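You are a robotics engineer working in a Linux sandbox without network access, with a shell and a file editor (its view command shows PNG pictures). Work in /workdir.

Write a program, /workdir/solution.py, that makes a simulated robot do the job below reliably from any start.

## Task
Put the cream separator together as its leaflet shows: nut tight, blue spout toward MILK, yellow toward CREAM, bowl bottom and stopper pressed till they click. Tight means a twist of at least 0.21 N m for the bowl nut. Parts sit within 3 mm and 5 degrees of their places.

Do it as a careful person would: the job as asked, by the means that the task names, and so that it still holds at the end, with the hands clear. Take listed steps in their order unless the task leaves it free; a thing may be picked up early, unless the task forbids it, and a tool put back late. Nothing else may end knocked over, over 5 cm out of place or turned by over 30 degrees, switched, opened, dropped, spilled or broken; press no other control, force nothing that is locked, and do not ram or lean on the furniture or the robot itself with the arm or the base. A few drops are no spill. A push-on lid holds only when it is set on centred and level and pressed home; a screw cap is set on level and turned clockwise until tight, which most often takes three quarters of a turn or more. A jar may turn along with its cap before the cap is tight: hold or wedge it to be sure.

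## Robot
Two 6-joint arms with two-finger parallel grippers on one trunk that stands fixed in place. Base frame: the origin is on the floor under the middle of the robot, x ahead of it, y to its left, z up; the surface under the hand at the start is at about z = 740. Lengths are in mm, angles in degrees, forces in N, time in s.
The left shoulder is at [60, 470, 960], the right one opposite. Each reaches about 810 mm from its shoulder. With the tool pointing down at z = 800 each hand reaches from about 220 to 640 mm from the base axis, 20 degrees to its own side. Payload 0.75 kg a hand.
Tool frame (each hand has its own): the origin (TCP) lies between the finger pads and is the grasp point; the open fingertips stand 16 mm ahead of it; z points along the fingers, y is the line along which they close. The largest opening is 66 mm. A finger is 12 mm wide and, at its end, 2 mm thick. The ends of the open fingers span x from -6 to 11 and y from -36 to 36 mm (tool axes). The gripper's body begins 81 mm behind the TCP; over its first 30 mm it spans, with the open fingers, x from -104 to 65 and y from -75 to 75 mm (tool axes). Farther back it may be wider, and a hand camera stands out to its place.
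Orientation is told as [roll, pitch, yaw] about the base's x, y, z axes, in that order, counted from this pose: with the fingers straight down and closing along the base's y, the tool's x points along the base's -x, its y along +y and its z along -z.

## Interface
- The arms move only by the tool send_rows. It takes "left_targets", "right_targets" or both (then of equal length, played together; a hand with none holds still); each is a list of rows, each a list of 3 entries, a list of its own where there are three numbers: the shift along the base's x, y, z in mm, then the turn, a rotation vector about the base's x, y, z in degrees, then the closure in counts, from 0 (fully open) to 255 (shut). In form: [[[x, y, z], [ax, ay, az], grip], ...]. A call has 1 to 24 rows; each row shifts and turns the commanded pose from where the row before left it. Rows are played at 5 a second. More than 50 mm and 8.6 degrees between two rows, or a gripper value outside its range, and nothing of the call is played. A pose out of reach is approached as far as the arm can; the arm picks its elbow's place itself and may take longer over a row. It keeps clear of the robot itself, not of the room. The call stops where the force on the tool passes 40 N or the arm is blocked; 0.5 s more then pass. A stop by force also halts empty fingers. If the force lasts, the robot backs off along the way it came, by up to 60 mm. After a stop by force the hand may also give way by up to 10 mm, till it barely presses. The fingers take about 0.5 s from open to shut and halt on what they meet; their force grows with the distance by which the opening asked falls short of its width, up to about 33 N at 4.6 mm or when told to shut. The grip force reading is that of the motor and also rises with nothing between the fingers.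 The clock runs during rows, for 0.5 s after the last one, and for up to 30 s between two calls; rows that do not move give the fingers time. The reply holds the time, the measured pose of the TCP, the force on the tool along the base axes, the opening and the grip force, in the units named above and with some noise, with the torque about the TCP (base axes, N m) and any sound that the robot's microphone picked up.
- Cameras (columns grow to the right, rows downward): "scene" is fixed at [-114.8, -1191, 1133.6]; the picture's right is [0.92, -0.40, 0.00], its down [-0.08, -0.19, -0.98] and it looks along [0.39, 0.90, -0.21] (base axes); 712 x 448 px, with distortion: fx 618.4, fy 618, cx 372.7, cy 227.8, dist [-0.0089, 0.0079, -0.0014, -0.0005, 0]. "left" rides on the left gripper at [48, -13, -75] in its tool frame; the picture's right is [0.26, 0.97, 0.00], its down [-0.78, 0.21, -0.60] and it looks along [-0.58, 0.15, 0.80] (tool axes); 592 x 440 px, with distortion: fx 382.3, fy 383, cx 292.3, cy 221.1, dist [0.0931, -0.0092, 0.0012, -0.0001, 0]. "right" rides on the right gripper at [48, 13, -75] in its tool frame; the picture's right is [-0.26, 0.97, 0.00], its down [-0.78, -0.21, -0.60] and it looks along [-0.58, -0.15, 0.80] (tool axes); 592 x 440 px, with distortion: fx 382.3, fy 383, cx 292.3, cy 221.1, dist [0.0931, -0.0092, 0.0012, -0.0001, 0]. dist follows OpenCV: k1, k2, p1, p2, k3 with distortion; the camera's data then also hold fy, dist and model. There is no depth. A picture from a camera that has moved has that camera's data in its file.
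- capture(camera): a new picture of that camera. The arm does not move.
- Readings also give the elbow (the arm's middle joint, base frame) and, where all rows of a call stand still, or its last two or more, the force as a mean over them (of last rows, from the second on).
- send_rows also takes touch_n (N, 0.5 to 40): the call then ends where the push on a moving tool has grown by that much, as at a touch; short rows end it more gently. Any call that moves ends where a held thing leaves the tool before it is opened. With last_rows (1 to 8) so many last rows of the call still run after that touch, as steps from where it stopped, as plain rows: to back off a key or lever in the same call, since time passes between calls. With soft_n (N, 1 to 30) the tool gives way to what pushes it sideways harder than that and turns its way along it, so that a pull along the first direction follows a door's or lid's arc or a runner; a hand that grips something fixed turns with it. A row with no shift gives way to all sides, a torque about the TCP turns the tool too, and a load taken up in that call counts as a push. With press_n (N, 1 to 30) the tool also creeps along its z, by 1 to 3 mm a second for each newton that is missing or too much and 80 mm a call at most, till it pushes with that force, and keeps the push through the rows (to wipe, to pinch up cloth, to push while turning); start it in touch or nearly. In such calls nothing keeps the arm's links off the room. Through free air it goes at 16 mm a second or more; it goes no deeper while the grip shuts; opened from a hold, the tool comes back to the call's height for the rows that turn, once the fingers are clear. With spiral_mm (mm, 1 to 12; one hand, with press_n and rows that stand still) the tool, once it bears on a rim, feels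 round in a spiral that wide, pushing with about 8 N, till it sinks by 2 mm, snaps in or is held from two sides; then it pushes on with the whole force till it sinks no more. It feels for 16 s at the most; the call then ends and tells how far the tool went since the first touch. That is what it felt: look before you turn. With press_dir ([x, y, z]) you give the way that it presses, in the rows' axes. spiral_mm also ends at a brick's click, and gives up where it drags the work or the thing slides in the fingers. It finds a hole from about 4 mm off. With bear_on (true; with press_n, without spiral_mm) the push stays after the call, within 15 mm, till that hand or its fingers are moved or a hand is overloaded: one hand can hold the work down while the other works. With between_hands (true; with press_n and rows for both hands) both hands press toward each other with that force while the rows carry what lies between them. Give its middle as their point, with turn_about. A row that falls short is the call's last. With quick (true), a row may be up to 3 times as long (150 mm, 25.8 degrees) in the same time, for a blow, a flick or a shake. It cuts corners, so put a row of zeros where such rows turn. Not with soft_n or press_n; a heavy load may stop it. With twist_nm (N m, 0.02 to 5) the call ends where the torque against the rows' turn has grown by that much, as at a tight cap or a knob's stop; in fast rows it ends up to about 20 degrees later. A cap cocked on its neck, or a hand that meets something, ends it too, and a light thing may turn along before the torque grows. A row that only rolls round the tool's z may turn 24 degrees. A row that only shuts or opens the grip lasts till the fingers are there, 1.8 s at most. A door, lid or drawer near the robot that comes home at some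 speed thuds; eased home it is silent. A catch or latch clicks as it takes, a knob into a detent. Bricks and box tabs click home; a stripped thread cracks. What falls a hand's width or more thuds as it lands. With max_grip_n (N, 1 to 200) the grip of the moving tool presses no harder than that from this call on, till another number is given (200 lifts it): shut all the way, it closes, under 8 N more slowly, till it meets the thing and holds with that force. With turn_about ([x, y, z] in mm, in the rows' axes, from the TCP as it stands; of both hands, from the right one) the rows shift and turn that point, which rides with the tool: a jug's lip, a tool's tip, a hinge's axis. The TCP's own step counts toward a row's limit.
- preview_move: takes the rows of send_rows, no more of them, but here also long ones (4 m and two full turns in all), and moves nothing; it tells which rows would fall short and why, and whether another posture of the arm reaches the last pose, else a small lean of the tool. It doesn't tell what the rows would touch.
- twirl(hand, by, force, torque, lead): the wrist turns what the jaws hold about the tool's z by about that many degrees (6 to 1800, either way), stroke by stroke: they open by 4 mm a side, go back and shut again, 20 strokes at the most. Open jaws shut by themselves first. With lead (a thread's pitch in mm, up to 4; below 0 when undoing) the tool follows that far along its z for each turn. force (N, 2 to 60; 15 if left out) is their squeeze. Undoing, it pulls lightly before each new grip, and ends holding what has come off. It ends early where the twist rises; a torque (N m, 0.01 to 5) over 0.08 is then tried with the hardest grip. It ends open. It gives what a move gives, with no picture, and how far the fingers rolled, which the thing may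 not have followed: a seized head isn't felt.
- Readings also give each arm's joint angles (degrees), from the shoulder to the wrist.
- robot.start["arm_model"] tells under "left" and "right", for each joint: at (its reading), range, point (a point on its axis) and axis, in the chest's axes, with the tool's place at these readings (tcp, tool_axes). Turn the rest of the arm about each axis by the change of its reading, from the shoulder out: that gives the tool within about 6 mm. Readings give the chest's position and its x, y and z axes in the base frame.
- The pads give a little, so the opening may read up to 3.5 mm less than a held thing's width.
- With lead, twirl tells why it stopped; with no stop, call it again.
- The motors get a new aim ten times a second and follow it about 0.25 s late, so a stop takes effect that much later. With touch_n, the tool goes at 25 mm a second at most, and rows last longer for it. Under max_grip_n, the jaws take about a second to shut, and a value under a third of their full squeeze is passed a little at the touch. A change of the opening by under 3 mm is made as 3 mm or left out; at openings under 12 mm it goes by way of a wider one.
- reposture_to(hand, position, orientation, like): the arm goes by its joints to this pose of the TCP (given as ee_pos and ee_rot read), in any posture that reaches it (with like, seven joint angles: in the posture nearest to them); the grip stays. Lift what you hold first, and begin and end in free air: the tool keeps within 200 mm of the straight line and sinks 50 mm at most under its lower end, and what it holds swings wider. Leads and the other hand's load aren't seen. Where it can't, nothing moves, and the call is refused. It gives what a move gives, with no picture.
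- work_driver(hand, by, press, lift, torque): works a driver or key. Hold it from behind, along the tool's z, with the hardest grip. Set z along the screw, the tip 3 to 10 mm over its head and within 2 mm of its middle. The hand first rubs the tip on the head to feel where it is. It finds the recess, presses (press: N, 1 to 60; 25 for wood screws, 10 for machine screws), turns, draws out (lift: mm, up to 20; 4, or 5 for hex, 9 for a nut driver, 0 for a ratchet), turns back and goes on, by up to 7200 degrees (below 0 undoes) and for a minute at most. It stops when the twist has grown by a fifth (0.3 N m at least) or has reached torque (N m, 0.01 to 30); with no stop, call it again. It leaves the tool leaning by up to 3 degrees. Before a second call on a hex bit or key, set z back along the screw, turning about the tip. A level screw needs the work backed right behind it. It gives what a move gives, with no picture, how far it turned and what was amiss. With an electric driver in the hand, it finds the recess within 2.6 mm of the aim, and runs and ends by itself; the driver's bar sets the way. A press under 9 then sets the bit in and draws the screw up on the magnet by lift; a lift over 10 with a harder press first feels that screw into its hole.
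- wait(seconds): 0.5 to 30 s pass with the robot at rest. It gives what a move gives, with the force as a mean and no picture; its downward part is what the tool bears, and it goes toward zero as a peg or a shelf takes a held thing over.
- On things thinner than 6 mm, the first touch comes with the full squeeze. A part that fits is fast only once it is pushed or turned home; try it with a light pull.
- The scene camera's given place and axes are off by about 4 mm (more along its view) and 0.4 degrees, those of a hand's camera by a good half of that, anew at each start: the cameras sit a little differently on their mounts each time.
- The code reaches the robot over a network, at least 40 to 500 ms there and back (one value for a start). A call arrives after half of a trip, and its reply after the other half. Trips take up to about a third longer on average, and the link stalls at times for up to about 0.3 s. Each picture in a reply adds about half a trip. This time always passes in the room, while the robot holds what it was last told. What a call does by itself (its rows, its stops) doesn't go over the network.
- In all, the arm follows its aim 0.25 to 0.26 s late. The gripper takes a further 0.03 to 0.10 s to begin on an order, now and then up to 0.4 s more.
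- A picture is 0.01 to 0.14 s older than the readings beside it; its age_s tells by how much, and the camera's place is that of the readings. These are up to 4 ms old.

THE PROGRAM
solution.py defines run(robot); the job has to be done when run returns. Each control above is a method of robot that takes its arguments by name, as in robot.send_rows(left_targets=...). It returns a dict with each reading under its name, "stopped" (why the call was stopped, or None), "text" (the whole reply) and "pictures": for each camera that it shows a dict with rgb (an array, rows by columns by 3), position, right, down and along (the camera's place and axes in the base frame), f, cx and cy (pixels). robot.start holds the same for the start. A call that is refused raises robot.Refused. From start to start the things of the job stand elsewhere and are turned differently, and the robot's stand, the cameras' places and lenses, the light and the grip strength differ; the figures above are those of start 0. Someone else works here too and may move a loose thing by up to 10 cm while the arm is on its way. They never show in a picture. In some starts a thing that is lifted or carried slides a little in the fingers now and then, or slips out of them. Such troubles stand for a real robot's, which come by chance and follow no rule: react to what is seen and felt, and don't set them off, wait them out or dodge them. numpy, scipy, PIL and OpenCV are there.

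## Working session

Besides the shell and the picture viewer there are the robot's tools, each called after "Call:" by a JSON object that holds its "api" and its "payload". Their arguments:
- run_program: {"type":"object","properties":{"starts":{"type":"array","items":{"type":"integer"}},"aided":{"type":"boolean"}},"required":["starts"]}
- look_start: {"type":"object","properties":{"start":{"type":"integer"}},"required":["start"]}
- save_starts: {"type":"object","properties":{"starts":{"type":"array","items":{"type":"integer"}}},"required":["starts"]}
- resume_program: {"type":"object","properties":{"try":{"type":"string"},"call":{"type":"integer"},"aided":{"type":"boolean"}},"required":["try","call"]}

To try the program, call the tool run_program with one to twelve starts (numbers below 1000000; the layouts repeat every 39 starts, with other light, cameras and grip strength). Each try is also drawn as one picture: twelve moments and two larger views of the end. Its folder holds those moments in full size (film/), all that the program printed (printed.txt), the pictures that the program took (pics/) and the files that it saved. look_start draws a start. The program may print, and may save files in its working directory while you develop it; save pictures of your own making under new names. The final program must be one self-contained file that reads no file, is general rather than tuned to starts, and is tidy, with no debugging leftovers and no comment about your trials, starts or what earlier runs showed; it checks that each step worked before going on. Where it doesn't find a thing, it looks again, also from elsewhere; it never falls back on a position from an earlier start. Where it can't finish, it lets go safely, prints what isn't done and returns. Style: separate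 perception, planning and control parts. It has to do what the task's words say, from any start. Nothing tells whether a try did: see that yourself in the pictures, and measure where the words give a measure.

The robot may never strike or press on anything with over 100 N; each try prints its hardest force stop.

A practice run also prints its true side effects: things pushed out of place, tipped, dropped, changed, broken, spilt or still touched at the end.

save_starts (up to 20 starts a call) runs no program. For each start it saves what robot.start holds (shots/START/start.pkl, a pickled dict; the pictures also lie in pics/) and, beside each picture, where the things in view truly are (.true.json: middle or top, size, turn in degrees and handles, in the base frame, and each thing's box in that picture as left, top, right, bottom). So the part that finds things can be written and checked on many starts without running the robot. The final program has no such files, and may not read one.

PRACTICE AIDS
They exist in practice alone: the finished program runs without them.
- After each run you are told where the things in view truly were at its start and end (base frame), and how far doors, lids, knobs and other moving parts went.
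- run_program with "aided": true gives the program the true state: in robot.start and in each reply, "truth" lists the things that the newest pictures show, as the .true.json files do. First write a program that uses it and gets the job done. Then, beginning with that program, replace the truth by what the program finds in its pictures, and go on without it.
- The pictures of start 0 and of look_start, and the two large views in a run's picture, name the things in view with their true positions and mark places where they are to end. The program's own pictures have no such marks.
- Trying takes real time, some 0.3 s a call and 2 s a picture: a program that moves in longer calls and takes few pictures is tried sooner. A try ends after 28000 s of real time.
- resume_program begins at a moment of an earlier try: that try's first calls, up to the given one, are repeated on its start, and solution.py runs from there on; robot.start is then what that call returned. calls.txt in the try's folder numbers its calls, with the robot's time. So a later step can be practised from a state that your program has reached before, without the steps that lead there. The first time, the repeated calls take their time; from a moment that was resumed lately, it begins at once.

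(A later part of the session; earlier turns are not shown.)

```bash
cd /workdir; ls; wc -l src/*
```

```text
__pycache__
dev
pics
runs
shots
solution.py
src
src_v025
start0
   242 src/10_geometry.py
   147 src/15_shapes.py
   241 src/20_pictures.py
   399 src/25_scene.py
   435 src/30_planning.py
    65 src/35_job.py
   203 src/50_control.py
   638 src/60_skills.py
  2370 total
```

```bash
cd /workdir; cat src/60_skills.py
```

```text
# ======================================================================================
# Control: moving about and looking
# ======================================================================================

class Explorer:
    """Both arms with their cameras, and what they know of the table. One arm works at a time."""

    SURVEY = {"right": ((330, -520), (570, -500), (570, -290), (330, -310), (330, -100), (570, -90)),
              "left": ((330, 260), (600, 300), (540, 170), (570, 0), (330, 50))}

    def __init__(self, robot):
        self.link = Link(robot)
        self.arms = {side: Arm(self.link, side) for side in HANDS}
        self.cameras = {side: Camera(arm.model, robot.start["pictures"][side], arm.read_pose())
                        for side, arm in self.arms.items()}
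        self.scene = Scene(list(self.cameras.values()))
        self.side = "left"
        self.load = None

    @property
    def arm(self):
        return self.arms[self.side]

    @property
    def planner(self):
        return Planner(self.cameras, self.scene.things + self.scene.fixtures)

    def travel(self, q):
        arm = self.arm
        arm.refresh()
        if np.isnan(q).any():
            raise Trouble(f"the {self.side} arm can't reach there")
        arm.swing(self.planner.route(self.side, arm.q, q, arm.opening, self.load))

    def go_to(self, hand):
        self.travel(self.arm.model.joints(hand))

    def open_up(self):
        """Opens the fingers as wide as there is room for, which clears the camera's view."""
        arm, planner = self.arm, self.planner
        for opening in np.arange(arm.FULL_OPENING, arm.opening + 3, -8):
            if planner.gaps(self.side, arm.q[None], opening)[0] > 7:
                return arm.set_opening(opening)

    def park(self):
        shoulder = self.arm.model.shoulder
        outwards = 15 * DEG * np.sign(shoulder[1])
        self.go_to(pose(shoulder + [250, 250 * outwards, 10], pointing_down(outwards)))

    def use(self, side):
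        """Takes the other arm out of the way first."""
        if side != self.side:
            self.park()
            self.side = side

    def picture(self):
        data = self.link.call("capture", camera=self.side)["pictures"][self.side]
        return Picture.read(self.cameras[self.side], data, self.arm.opening)

    def look(self):
        picture = self.picture()
        self.scene.update(picture)
        return picture

    def go_see(self, point, distance, sides=HANDS, shun=(), side_on=UP):
        """Takes a camera to where it shows the point; False if there is no such place."""
        postures = {side: self.arms[side].q for side in sides}
        view = self.planner.view(postures, point, distance, shun, side_on)
        if view is not None:
            self.use(view[0])
            self.travel(view[1])
            self.open_up()
        return view is not None

    def survey(self):
        """Looks over the table, which also calibrates cameras and arms. Returns the pictures."""
        self.scene.fixtures = [Thing("leaflet", shift(600, y, TABLE), None) for y in (-430, 0, 430)]
        pictures = []
        for side, spots in self.SURVEY.items():
            own = [self.picture() for spot in spots if self.go_see(np.r_[spot, TABLE], 310, [side])]
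            self.cameras[side].find_mount(own)
            pictures += own
        self.scene.survey(pictures)
        return pictures

    def search(self, kinds, views):
        """Looks from place after place until no thing of these kinds is missing. Returns the pictures."""
        pictures = []
        for done in range(views):
            if not set(kinds) & set(self.scene.missing()):
                break
            spot = self.scene.likeliest_spot()
            note("search", missing=self.scene.missing(), spot=spot)
            if self.go_see(spot, (270, 220)[done % 2], shun=[picture.eye[:3, 3] for picture in pictures]):
                pictures.append(self.look())
                note("searched", missing=self.scene.missing(), draw=(pictures[-1], [(t.shape, t.pose) for t in self.scene.things if t.shown_in(pictures[-1])]))
            self.scene.rule_out(spot)
        return pictures


# ======================================================================================
# Control: taking, lowering and letting go
# ======================================================================================

class Handler(Explorer):
    """Handles parts. The load is the held part's kind and its pose in the hand frame."""

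    def __init__(self, robot):
        super().__init__(robot)
        self.grip = None
        self.clear_height = 0.0

    @property
    def load_pose(self):
        return self.arm.pose @ self.load[1]

    @property
    def foot(self):
        return self.load[1][:3, 3]

    @property
    def height(self):
        return self.load_pose[2, 3] - TABLE

    def hand_for(self, at):
        return at @ inverse(self.load[1])

    def _set_load(self, load):
        self.load, self.scene.in_hand = load, load and load[0]

    def _feels_load(self):
        return -4 < self.arm.opening - self.grip.width < 2.5 and self.arm.opening > 0.25 * self.grip.width

    def take(self, thing, carry):
        self.use(carry.side)
        arm = self.arm
        self.go_to(thing.pose @ carry.pick @ shift(z=-APPROACH))
        self.open_up()
        thing = self._sight_before_grip(thing)
        arm.set_opening(carry.grip.wide)
        arm.line(thing.pose @ carry.pick @ shift(z=-24))
        thing = self._sight_before_grip(thing, sure=True)
        goal = thing.pose @ carry.pick
        for back in (12, 5):
            arm.line(goal @ shift(z=-back))
        arm.settle(goal, across=1.3)
        note("at grip", miss=difference(arm.pose, goal))
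        self.scene.remove(thing)
        self.grip = carry.grip
        self._set_load((thing.kind, inverse(arm.pose) @ thing.pose))
        under = [other.place[2] + other.shape.height - 11 for other in self.scene.things
                 if other.placed and np.linalg.norm((other.place - thing.place)[:2]) < 60]
        self.clear_height = max([thing.place[2], *under]) + 25 - TABLE
        arm.set_opening(0)
        note("closed", miss=difference(arm.pose, goal), opening=arm.opening, width=carry.grip.width, f=arm.force)
        if not self._feels_load():
            raise Trouble(f"the fingers closed to {arm.opening:.1f} mm")
        self._set_load((thing.kind, inverse(carry.place) if thing.kind == "stopper" else inverse(arm.pose) @ thing.pose))
        self.lift_clear()
        self.inspect()

    def _sight_before_grip(self, thing, sure=False):
        picture = self.look()
        note("before grip", there=thing in self.scene.things, fresh=thing.shown_in(picture), s=thing.sightings[-1].support, share=thing.sightings[-1].share, off=axis_difference(thing.sightings[-1].pose, thing.pose), votes=thing.votes.max(), draw=(picture, [(thing.shape, thing.pose)]))
        if thing.shown_in(picture):
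            return self.scene.renew(thing)
        if not sure or thing not in self.scene.things:
            self.scene.remove(thing)
            self.scene.suspect(thing.place)
            raise Trouble("the part isn't where it was")
        return thing

    def inspect(self):
        """Finds how the load lies in the hand, and refines the scene with the same picture. False if it isn't seen."""
        picture, (kind, in_hand) = self.picture(), self.load
        if not self._feels_load():
            raise Trouble("the part has left the fingers")
        seen = find_held(picture, Thing(kind, self.arm.model.hand_pose(picture.q) @ in_hand, None))
        if seen:
            self._set_load((kind, seen.in_hand))
            self.scene.update(picture, [Thing(kind, seen.pose, None)])
        return bool(seen)

    def sink(self, at, step=8.0):
        """Lowers the load to a pose, or until something bears it. Returns how far above that it stays."""
        tries = 0
        while tries < 2 and (above := self.load_pose[2, 3] - at[2, 3]) > 0.7:
            self.arm.line(self.hand_for(shift(z=max(above - step, 0) - 1) @ at), step=4, free=False)
            note("in", miss=difference(self.load_pose, at), f=self.arm.force)
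            tries = tries + 1 if above - (self.load_pose[2, 3] - at[2, 3]) < 1 else 0
        return self.load_pose[2, 3] - at[2, 3]

    def lift_clear(self):
        """Draws the load straight up, off what it stood on."""
        at, way = self.load_pose, self.clear_height - self.height
        for z in np.linspace(0, way, int(way // 27) + 2)[1:] if way > 3 else ():
            self.arm.line(self.hand_for(shift(z=z) @ at), step=9, free=False)

    def let_go(self):
        arm = self.arm
        arm.relax()
        arm.set_opening(self.grip.narrow)
        self._set_load(None)
        self.back_off()

    def back_off(self):
        arm = self.arm
        hand = arm.pose
        for back in (8, 20, 45):
            arm.line(hand @ shift(z=-back))
        self.open_up()

    def set_down(self, spot, place):
        """Sets the load on the table, with the hand about at the pose place on it."""
        kind, hand = self.load[0], spot.pose @ place

        def aim():
            return spot.pose if SHAPES[kind].boxes else aimed(pose(spot.pose[:3, 3], hand @ self.load[1]), spot.pose[:3, 2])

        self.go_to(self.hand_for(shift(z=spot.above) @ aim()))
        self.clear_height = self.height
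        self.inspect()
        self.arm.line(self.hand_for(shift(z=14) @ aim()))
        self.arm.line(self.hand_for(shift(z=5) @ aim()))
        if self.sink(aim()) > 4:
            raise Trouble("something lies where the part was to be set down")
        thing = Thing.on_table(kind, self.load_pose)
        thing.pose = aimed(self.load_pose, thing.pose[:3, 2])
        self.let_go()
        self.scene.things.append(thing)
        if not thing.shown_in(self.look()):
            self.scene.remove(thing)
            self.scene.suspect(thing.place)

    def press(self, point, forces, lowest=-np.inf):
        """Pushes a point of the hand frame down harder and harder until it clicks; False if it doesn't."""
        arm = self.arm
        self.link.heard.clear()
        for force in forces:
            arm.push(-force * UP, point)
            note("push", F=force, z=apply(arm.pose, point)[2] - TABLE, f=arm.force)
            if self.link.clicked or arm.force[2] > 33 or apply(arm.pose, point)[2] < lowest:
                break
        arm.relax()
        return self.link.clicked


# ======================================================================================
# Control: the assembly
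# ======================================================================================

class Assembler(Handler):
    """Works through the leaflet's steps."""

    PITCH = 1.8
    TIGHT = 0.21
    AMPLE = 1.5 * TIGHT
    PUSHES = (8, 14, 19, 23, 27, 31, 35, 39)

    def __init__(self, robot):
        super().__init__(robot)
        self.base = self.milk = self.area = None
        self.topmost = None
        self.has_clicked = False
        self.attempt = 0

    # ---------------------------------------------------------------- finding out

    def prepare(self):
        pictures = self.survey()
        pictures += self.search(["base"], 8)
        if not self.scene.all_of("base"):
            raise Trouble("the separator's base isn't to be seen")
        self.base = self.scene.all_of("base")[0]
        self.base.placed = True
        self.scene.fixtures = [find_leaflet(self.base, pictures)]
        pictures += self.search(KINDS, 14)
        self.scene.fixtures += [Thing("rest", pose(np.r_[ring.place[:2], TABLE]), None)
                                for ring in self.scene.all_of("ring")]
        self.area = self.scene.outline()
        for around in np.array([180, 140, 220, 90, 270, 0]) * DEG:
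            self.milk = milk_heading(self.base, pictures)
            if self.milk is not None:
                return
            if self.go_see(self.base.place + 25 * UP, 210, side_on=unit(np.array([np.cos(around), np.sin(around), 0.9]))):
                pictures.append(self.look())
        raise Trouble("the label on the base can't be read")

    def candidates(self, step):
        """The loose things that would do for a step."""
        loose = self.scene.loose(step.kind)
        if step.kind != "disc" or not loose:
            return loose
        if "disc" in self.scene.missing():
            brass = [disc for disc in loose if disc.paleness < 0.35]
        else:
            brass = [min(loose, key=lambda disc: disc.paleness)]
        return [disc for disc in loose if (disc in brass) == ("brass" in step.name)]

    def on_stack(self, kind):
        return [thing for thing in self.scene.all_of(kind) if thing.placed][-1]

    def seat(self, step, give=0.0):
        """The pose of a step's part at home on the part that it fits onto, and by give nearer the base's axis."""
        off = (self.on_stack(step.onto).place - self.base.place)[:2]
        return shift(*unit(off) * max(np.linalg.norm(off) - give, 0)) @ seat_of(step, self.base, self.milk)

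    # ---------------------------------------------------------------- fetching

    def fetch(self, step):
        """Takes a step's part so that it can go to its seat, if need be by way of a spot on the table."""
        goal = goal_of(step, self.base, self.milk)
        for hop in range(4):
            self.search([step.kind], 14)
            planner, things = self.planner, self.candidates(step)
            if not things:
                raise Trouble("the part isn't to be seen")
            carry, thing = min(((planner.carry(thing, goal), thing) for thing in things),
                               key=lambda option: option[0].cost if option[0] else np.inf)
            direct = carry.cost if carry else np.inf
            relay = direct > 3.5 + 2 * hop and planner.relay(thing, goal, self.area, planner)
            note("plan", direct=direct, relay=relay and relay[0], side=carry and carry.side, tilt=carry and np.arccos(-carry.place[2, 2]) / DEG)
            if relay and relay[0] + 2 < direct:
                self.move(thing, *relay[1:])
            elif carry:
                self.take(thing, carry)
                return goal, carry
            else:
                break
        raise Trouble("no arm can bring the part to its place")

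    def move(self, thing, spot, carry):
        note("move", kind=thing.kind, start=thing.place, to=spot.pose[:3, 3], side=carry.side, cost=carry.cost)
        self.take(thing, carry)
        self.set_down(spot, carry.place)

    def planner_before(self, step):
        """A planner for the table as it will be when a step is due."""
        earlier = STEPS[len([thing for thing in self.scene.things if thing.placed]) - 1:STEPS.index(step)]
        stacked = [Thing(other.kind, seat_of(other, self.base, self.milk), None) for other in earlier]
        for thing in stacked:
            thing.placed = True
        used = {other.kind for other in earlier} - {step.kind}
        return self.planner.changed([thing for kind in used for thing in self.scene.loose(kind)], stacked)

    def make_room(self, step):
        """Moves away later parts that would be hard to get at once this step's part is on."""
        following = STEPS[STEPS.index(step) + 1:]
        for later in following:
            for thing in self.candidates(later) if later.kind != step.kind else ():
                if np.linalg.norm(thing.place - self.base.place) > 230:
                    continue
                due = self.planner_before(later)
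                if due.pick_cost(thing) < 4:
                    continue
                now, then = self.planner.pick_cost(thing), self.planner_before(following[0]).pick_cost(thing)
                note("room", kind=thing.kind, now=now, then=then)
                if now < 3 or now + 0.3 < then:
                    relay = self.planner.relay(thing, goal_of(later, self.base, self.milk), self.area, due)
                    if relay:
                        self.move(thing, *relay[1:])

    # ---------------------------------------------------------------- fitting

    def insert(self, step, goal, carry):
        """Brings the load over its seat and lowers it onto that, feeling round if it catches on a rim."""
        arm, hand = self.arm, goal.pose @ carry.place
        end = step.seat + step.drop + step.thread

        def aim(height, off=(0, 0)):
            seat = self.seat(step, give=0.5 if height > step.entry else 1.2)
            turned = seat if SHAPES[step.kind].boxes else aimed(hand @ self.load[1], UP)
            return pose(np.r_[seat[:2, 3] + off, TABLE + height], turned)

        top = end + goal.above
        self.go_to(self.hand_for(aim(top)))
        self.clear_height = top
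        if not self.inspect():
            raise Trouble("the part doesn't show in the hand")
        for z in sorted({top - 7, *np.arange(step.entry + 8, top - 15, 22)}, reverse=True):
            arm.line(self.hand_for(aim(z)), step=12)
            note("down", z=z, miss=difference(self.load_pose, aim(z)), f=arm.force)
        offs = np.vstack([np.zeros((2, 3)), circle_points(1.5, 0, 4), circle_points(2.5, 0, 6)])[:, :2]
        for done, off in enumerate(offs):
            self.inspect()
            arm.settle(self.hand_for(aim(step.entry + 2.5, off)), self.foot)
            note("entry", miss=difference(self.load_pose, aim(step.entry + 2.5)), f=arm.force)
            if step.kind == "ring":
                return arm.settle(self.hand_for(aim(end)), self.foot)
            self.sink(aim(max(end, step.entry - 4), off), step=6)
            above, aside = self.sink(aim(end)), np.linalg.norm((self.load_pose - aim(end))[:2, 3])
            if above < min((step.entry - end) / 2, 4) and (not step.thread or aside < 1.3 + 0.1 * done):
                return
            arm.line(self.hand_for(aim(step.entry + 6)), step=6, free=False)
        raise Trouble("the part doesn't go down to its seat")

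    def find_seated(self, step, picture):
        """A step's part as the picture shows it on or near its seat, or None."""
        thing = Thing(step.kind, self.seat(step), None)
        if step.kind == "stopper" and unit(picture.eye[:3, 3] - thing.place)[2] > np.cos(8 * DEG):
            return None
        others = [other for other in self.scene.things if other.placed and other is not self.topmost]
        found = find_near(picture, thing, others, 3 if step.play else 1.5, 7 + step.thread)
        note("seated", off=found and difference(found.pose, thing.pose), draw=(picture, [(thing.shape, found.pose)] if found else []))
        return found

    def sight_seated(self, step):
        """Looks for a step's part on the stack, from where the hand is and then from better places."""
        seat, shape, found = self.seat(step), SHAPES[step.kind], []
        top = apply(seat, np.array([50 * bool(shape.boxes), 0, shape.height]))
        eyes = [top + 190 * UP]
        for attempt in range(3):
            if attempt and not self.go_see(top, 190, shun=eyes):
                break
            picture = self.picture()
            eyes.append(picture.eye[:3, 3])
            thing = self.find_seated(step, picture)
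            self.scene.update(picture)
            found += [thing] if thing else []
            if thing and (is_down(thing, seat) or len(found) > 1):
                return thing
        return found[0] if found else None

    # ---------------------------------------------------------------- the nut

    def turn_nut(self, nut, sweep, **options):
        """Turns the hand about the nut's axis, clockwise, and follows the thread."""
        arm = self.arm
        angles = np.linspace(0, sweep, int(abs(sweep) / (8 * DEG)) + 2)[1:]
        poses = nut.pose @ turn(2, -angles) @ inverse(nut.pose) @ arm.pose
        poses[:, 2, 3] -= self.PITCH * np.maximum(angles, 0) / (2 * np.pi)
        arm.follow(arm.model.joints(poses), free=sweep < 0, **options)

    def nip_up(self, nut, idle):
        """Turns by small steps, which bound the twist. Returns the twist that the nut has borne twice.

        The fingers slide over the knurls, so the twist that they pass on rises and falls.
        """
        twists = [0.0]
        while len(twists) < 2 or (len(twists) < 16 and sorted(twists)[-2] < self.AMPLE):
            self.turn_nut(nut, 4 * DEG)
            twists.append(self.arm.twist - idle)
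        note("nip", twists=np.array(twists), idle=idle)
        return sorted(twists)[-2]

    def tighten(self, step):
        """Screws the nut down stroke by stroke, and nips it up."""
        nut, seat = self.find_seated(step, self.picture()) or self.sight_seated(step), self.seat(step)
        if nut is None:
            raise Trouble("the nut doesn't show on its thread")

        def raise_to(z):
            nut.pose = shift(z=np.clip(z - seat[2, 3], 0, step.thread)) @ seat

        raise_to(nut.place[2])
        side, hand, sweep = self.planner.stroke(nut)
        note("stroke", side=side, sweep=sweep / DEG, tilt=np.arccos(-hand[2, 2]) / DEG)
        self.use(side)
        arm, self.grip = self.arm, GRIPS["nut"]
        self.go_to(nut.pose @ hand @ shift(z=-45))
        arm.set_opening(self.grip.narrow)
        arm.line(nut.pose @ hand @ shift(z=-15))
        snug, idle, nips = False, [0.06], []
        for _ in range(int(9 * 2 * np.pi / sweep) + 6):
            arm.settle(nut.pose @ hand, across=1.2, up=1.2)
            seen = self.find_seated(step, self.picture())
            if seen is not None:
                raise_to((seen.place[2] + nut.place[2]) / 2)
            arm.set_opening(0)
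            if not self._feels_load():
                raise Trouble(f"the fingers closed to {arm.opening:.1f} mm")
            start = heading(arm.pose[:3, 1])
            if snug:
                nips.append(self.nip_up(nut, np.percentile(idle, 40)))
                if nips[-1] >= self.AMPLE or sum(nip > 1.15 * self.TIGHT for nip in nips) >= 3:
                    return self.let_go()
                snug = nips[-1] > 0.5 * self.TIGHT
            else:
                try:
                    self.turn_nut(nut, sweep, twist_nm=0.18)
                    idle.append(arm.twist)
                    snug = nut.place[2] < seat[2, 3] + 0.3
                except Stopped:
                    snug = True
                note("turned", twist=arm.twist, snug=snug, f=arm.force, z=nut.place[2] - TABLE)
            turned = wrap(start - heading(arm.pose[:3, 1]) - sweep / 2) + sweep / 2
            raise_to(nut.place[2] - self.PITCH * turned / (2 * np.pi))
            arm.relax()
            arm.set_opening(self.grip.narrow)
            self.turn_nut(nut, -turned)
        raise Trouble("the nut doesn't get tight")

    # ---------------------------------------------------------------- the job

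    def poke(self, top, depth, forces=(), yaws=TURNS):
        """Presses a point of a part on the stack down with the shut fingers. Returns whether that clicked."""
        side, hand = self.planner.poke(top, yaws)
        self.use(side)
        arm = self.arm
        arm.set_opening(0)
        self.go_to(shift(z=35) @ hand)
        arm.line(shift(z=12) @ hand)
        arm.settle(shift(z=4) @ hand)
        self.link.heard.clear()
        arm.line(shift(z=-depth) @ hand, step=4, free=False)
        note("poked", z=arm.pose[2, 3] - TABLE, miss=difference(arm.pose, hand), f=arm.force)
        clicked = self.link.clicked or self.press(apply(inverse(hand), top), forces, top[2] - 8)
        for z in (10, 35):
            arm.line(shift(z=z) @ hand, free=z > 10)
        self.open_up()
        return clicked

    def press_ring(self, ring, seat):
        """Presses the ring down to its seat where it stands highest."""
        angle = heading(-ring.pose[:3, 2])
        top = apply(pose(ring.place) @ turn(2, angle), np.array([42.0, 0, ring.shape.height]))
        top[2] += 42 * np.tan(lean(ring.pose))
        self.poke(top, top[2] - seat[2, 3] - ring.shape.height + 0.5, yaws=angle + np.array([90, -90]) * DEG)

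    def put_on(self, step):
        self.make_room(step)
        self.insert(step, *self.fetch(step))
        if step.clicks and step.onto == "base":
            self.has_clicked = self.press(self.foot, self.PUSHES, TABLE + step.seat - 3)
        if step.thread:
            self.arm.push(-4 * UP, self.foot)
            self.turn_nut(Thing(step.kind, aimed(self.load_pose, UP), None), 60 * DEG)
        self.let_go()
        self.stack(step)

    def stack(self, step):
        """Enters a step's part in the scene as standing in its seat."""
        self.topmost = Thing(step.kind, self.seat(step), spread(1, 1, 0.5))
        self.topmost.placed = True
        self.scene.things.append(self.topmost)

    def finish(self, step):
        """Tightens or presses home a part that is on the stack, and checks by sight that it sits in its place."""
        if step.thread:
            self.tighten(step)
        seat, thing = self.seat(step), self.sight_seated(step)
        if thing and step.clicks and not self.has_clicked:
            self.has_clicked = self.poke(apply(thing.pose, thing.shape.height * UP), 2, self.PUSHES)
            if not self.has_clicked:
                raise Trouble("the part doesn't click")
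            thing = self.sight_seated(step)
        for _ in range(3):
            if thing and step.kind == "ring" and not is_down(thing, seat):
                self.press_ring(thing, seat)
                thing = self.sight_seated(step)
        if not thing or not is_down(thing, seat):
            raise Trouble("the part doesn't show in its seat")
        if step.play:
            note("misfit", share=misfit(thing, seat_of(step, self.base, self.milk)), off=difference(thing.pose, seat_of(step, self.base, self.milk)))
            if not self.sits_well(step, thing):
                raise Trouble("the part stands askew in its seat")
            self.topmost.pose = pose(np.r_[thing.place[:2], seat[2, 3]], aimed(thing.pose, UP))

    def sits_well(self, step, thing):
        """At first, leaves a good margin for what comes on top."""
        allowed = min(0.65 + 0.1 * self.attempt, 0.9) if step.play else np.inf
        return is_down(thing, self.seat(step)) and misfit(thing, seat_of(step, self.base, self.milk)) < allowed

    def free_hand(self):
        """Sets down what the hand holds, or else opens it, and takes it away from things."""
        arm = self.arm
        arm.relax()
        if self.load and self._feels_load():
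            self.lift_clear()
            self.inspect()
            spot = self.planner.refuge(self.side, Thing(self.load[0], self.load_pose, None), self.load[1], self.grip, self.area)
            return self.set_down(*spot)
        self.drop_load()

    def drop_load(self):
        arm = self.arm
        if self.load:
            self.scene.suspect(self.load_pose[:3, 3])
        self._set_load(None)
        if arm.opening < arm.FULL_OPENING - 2:
            arm.set_opening(max(arm.opening, self.grip.narrow))
            self.back_off()

    def recover(self, step):
        """After a trouble: frees the hand and finds out whether the step's part has stayed on the stack."""
        try:
            self.free_hand()
        except Trouble as trouble:
            print(f"{step.name}: {trouble}")
            self.drop_load()
        if self.topmost is None and step.kind in self.scene.missing():
            self.stack(step)
        if self.topmost is not None:
            thing = self.sight_seated(step)
            if not (thing and (self.sits_well(step, thing) or step.clicks or step.thread or step.kind == "ring")):
                self.scene.things.remove(self.topmost)
                self.topmost = None
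                if thing:
                    self.scene.add_loose(thing)
                else:
                    self.scene.suspect(self.base.place)

    def do(self, step):
        self.topmost, self.has_clicked = None, False
        for self.attempt in range(7):
            try:
                if self.attempt:
                    self.recover(step)
                if self.topmost is None:
                    self.put_on(step)
                return self.finish(step)
            except Trouble as trouble:
                print(f"{step.name}: {trouble}")
                note("TROUBLE", why=str(trouble))
        raise Trouble(f"gave up on the {step.name}")

    def stand_back(self):
        """Lets go of everything and takes both hands away."""
        for action in (self.free_hand, self.drop_load, self.park):
            try:
                action()
            except Trouble as trouble:
                print(f"while standing back: {trouble}")


def run(robot):
    assembler, left = Assembler(robot), list(STEPS)
    try:
        assembler.prepare()
        while left:
            assembler.do(left[0])
            left.pop(0)
    except Trouble as trouble:
        print(trouble)
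    assembler.stand_back()
    print("Not done: " + ", ".join(step.name for step in left) if left else "The separator is put together.")
```

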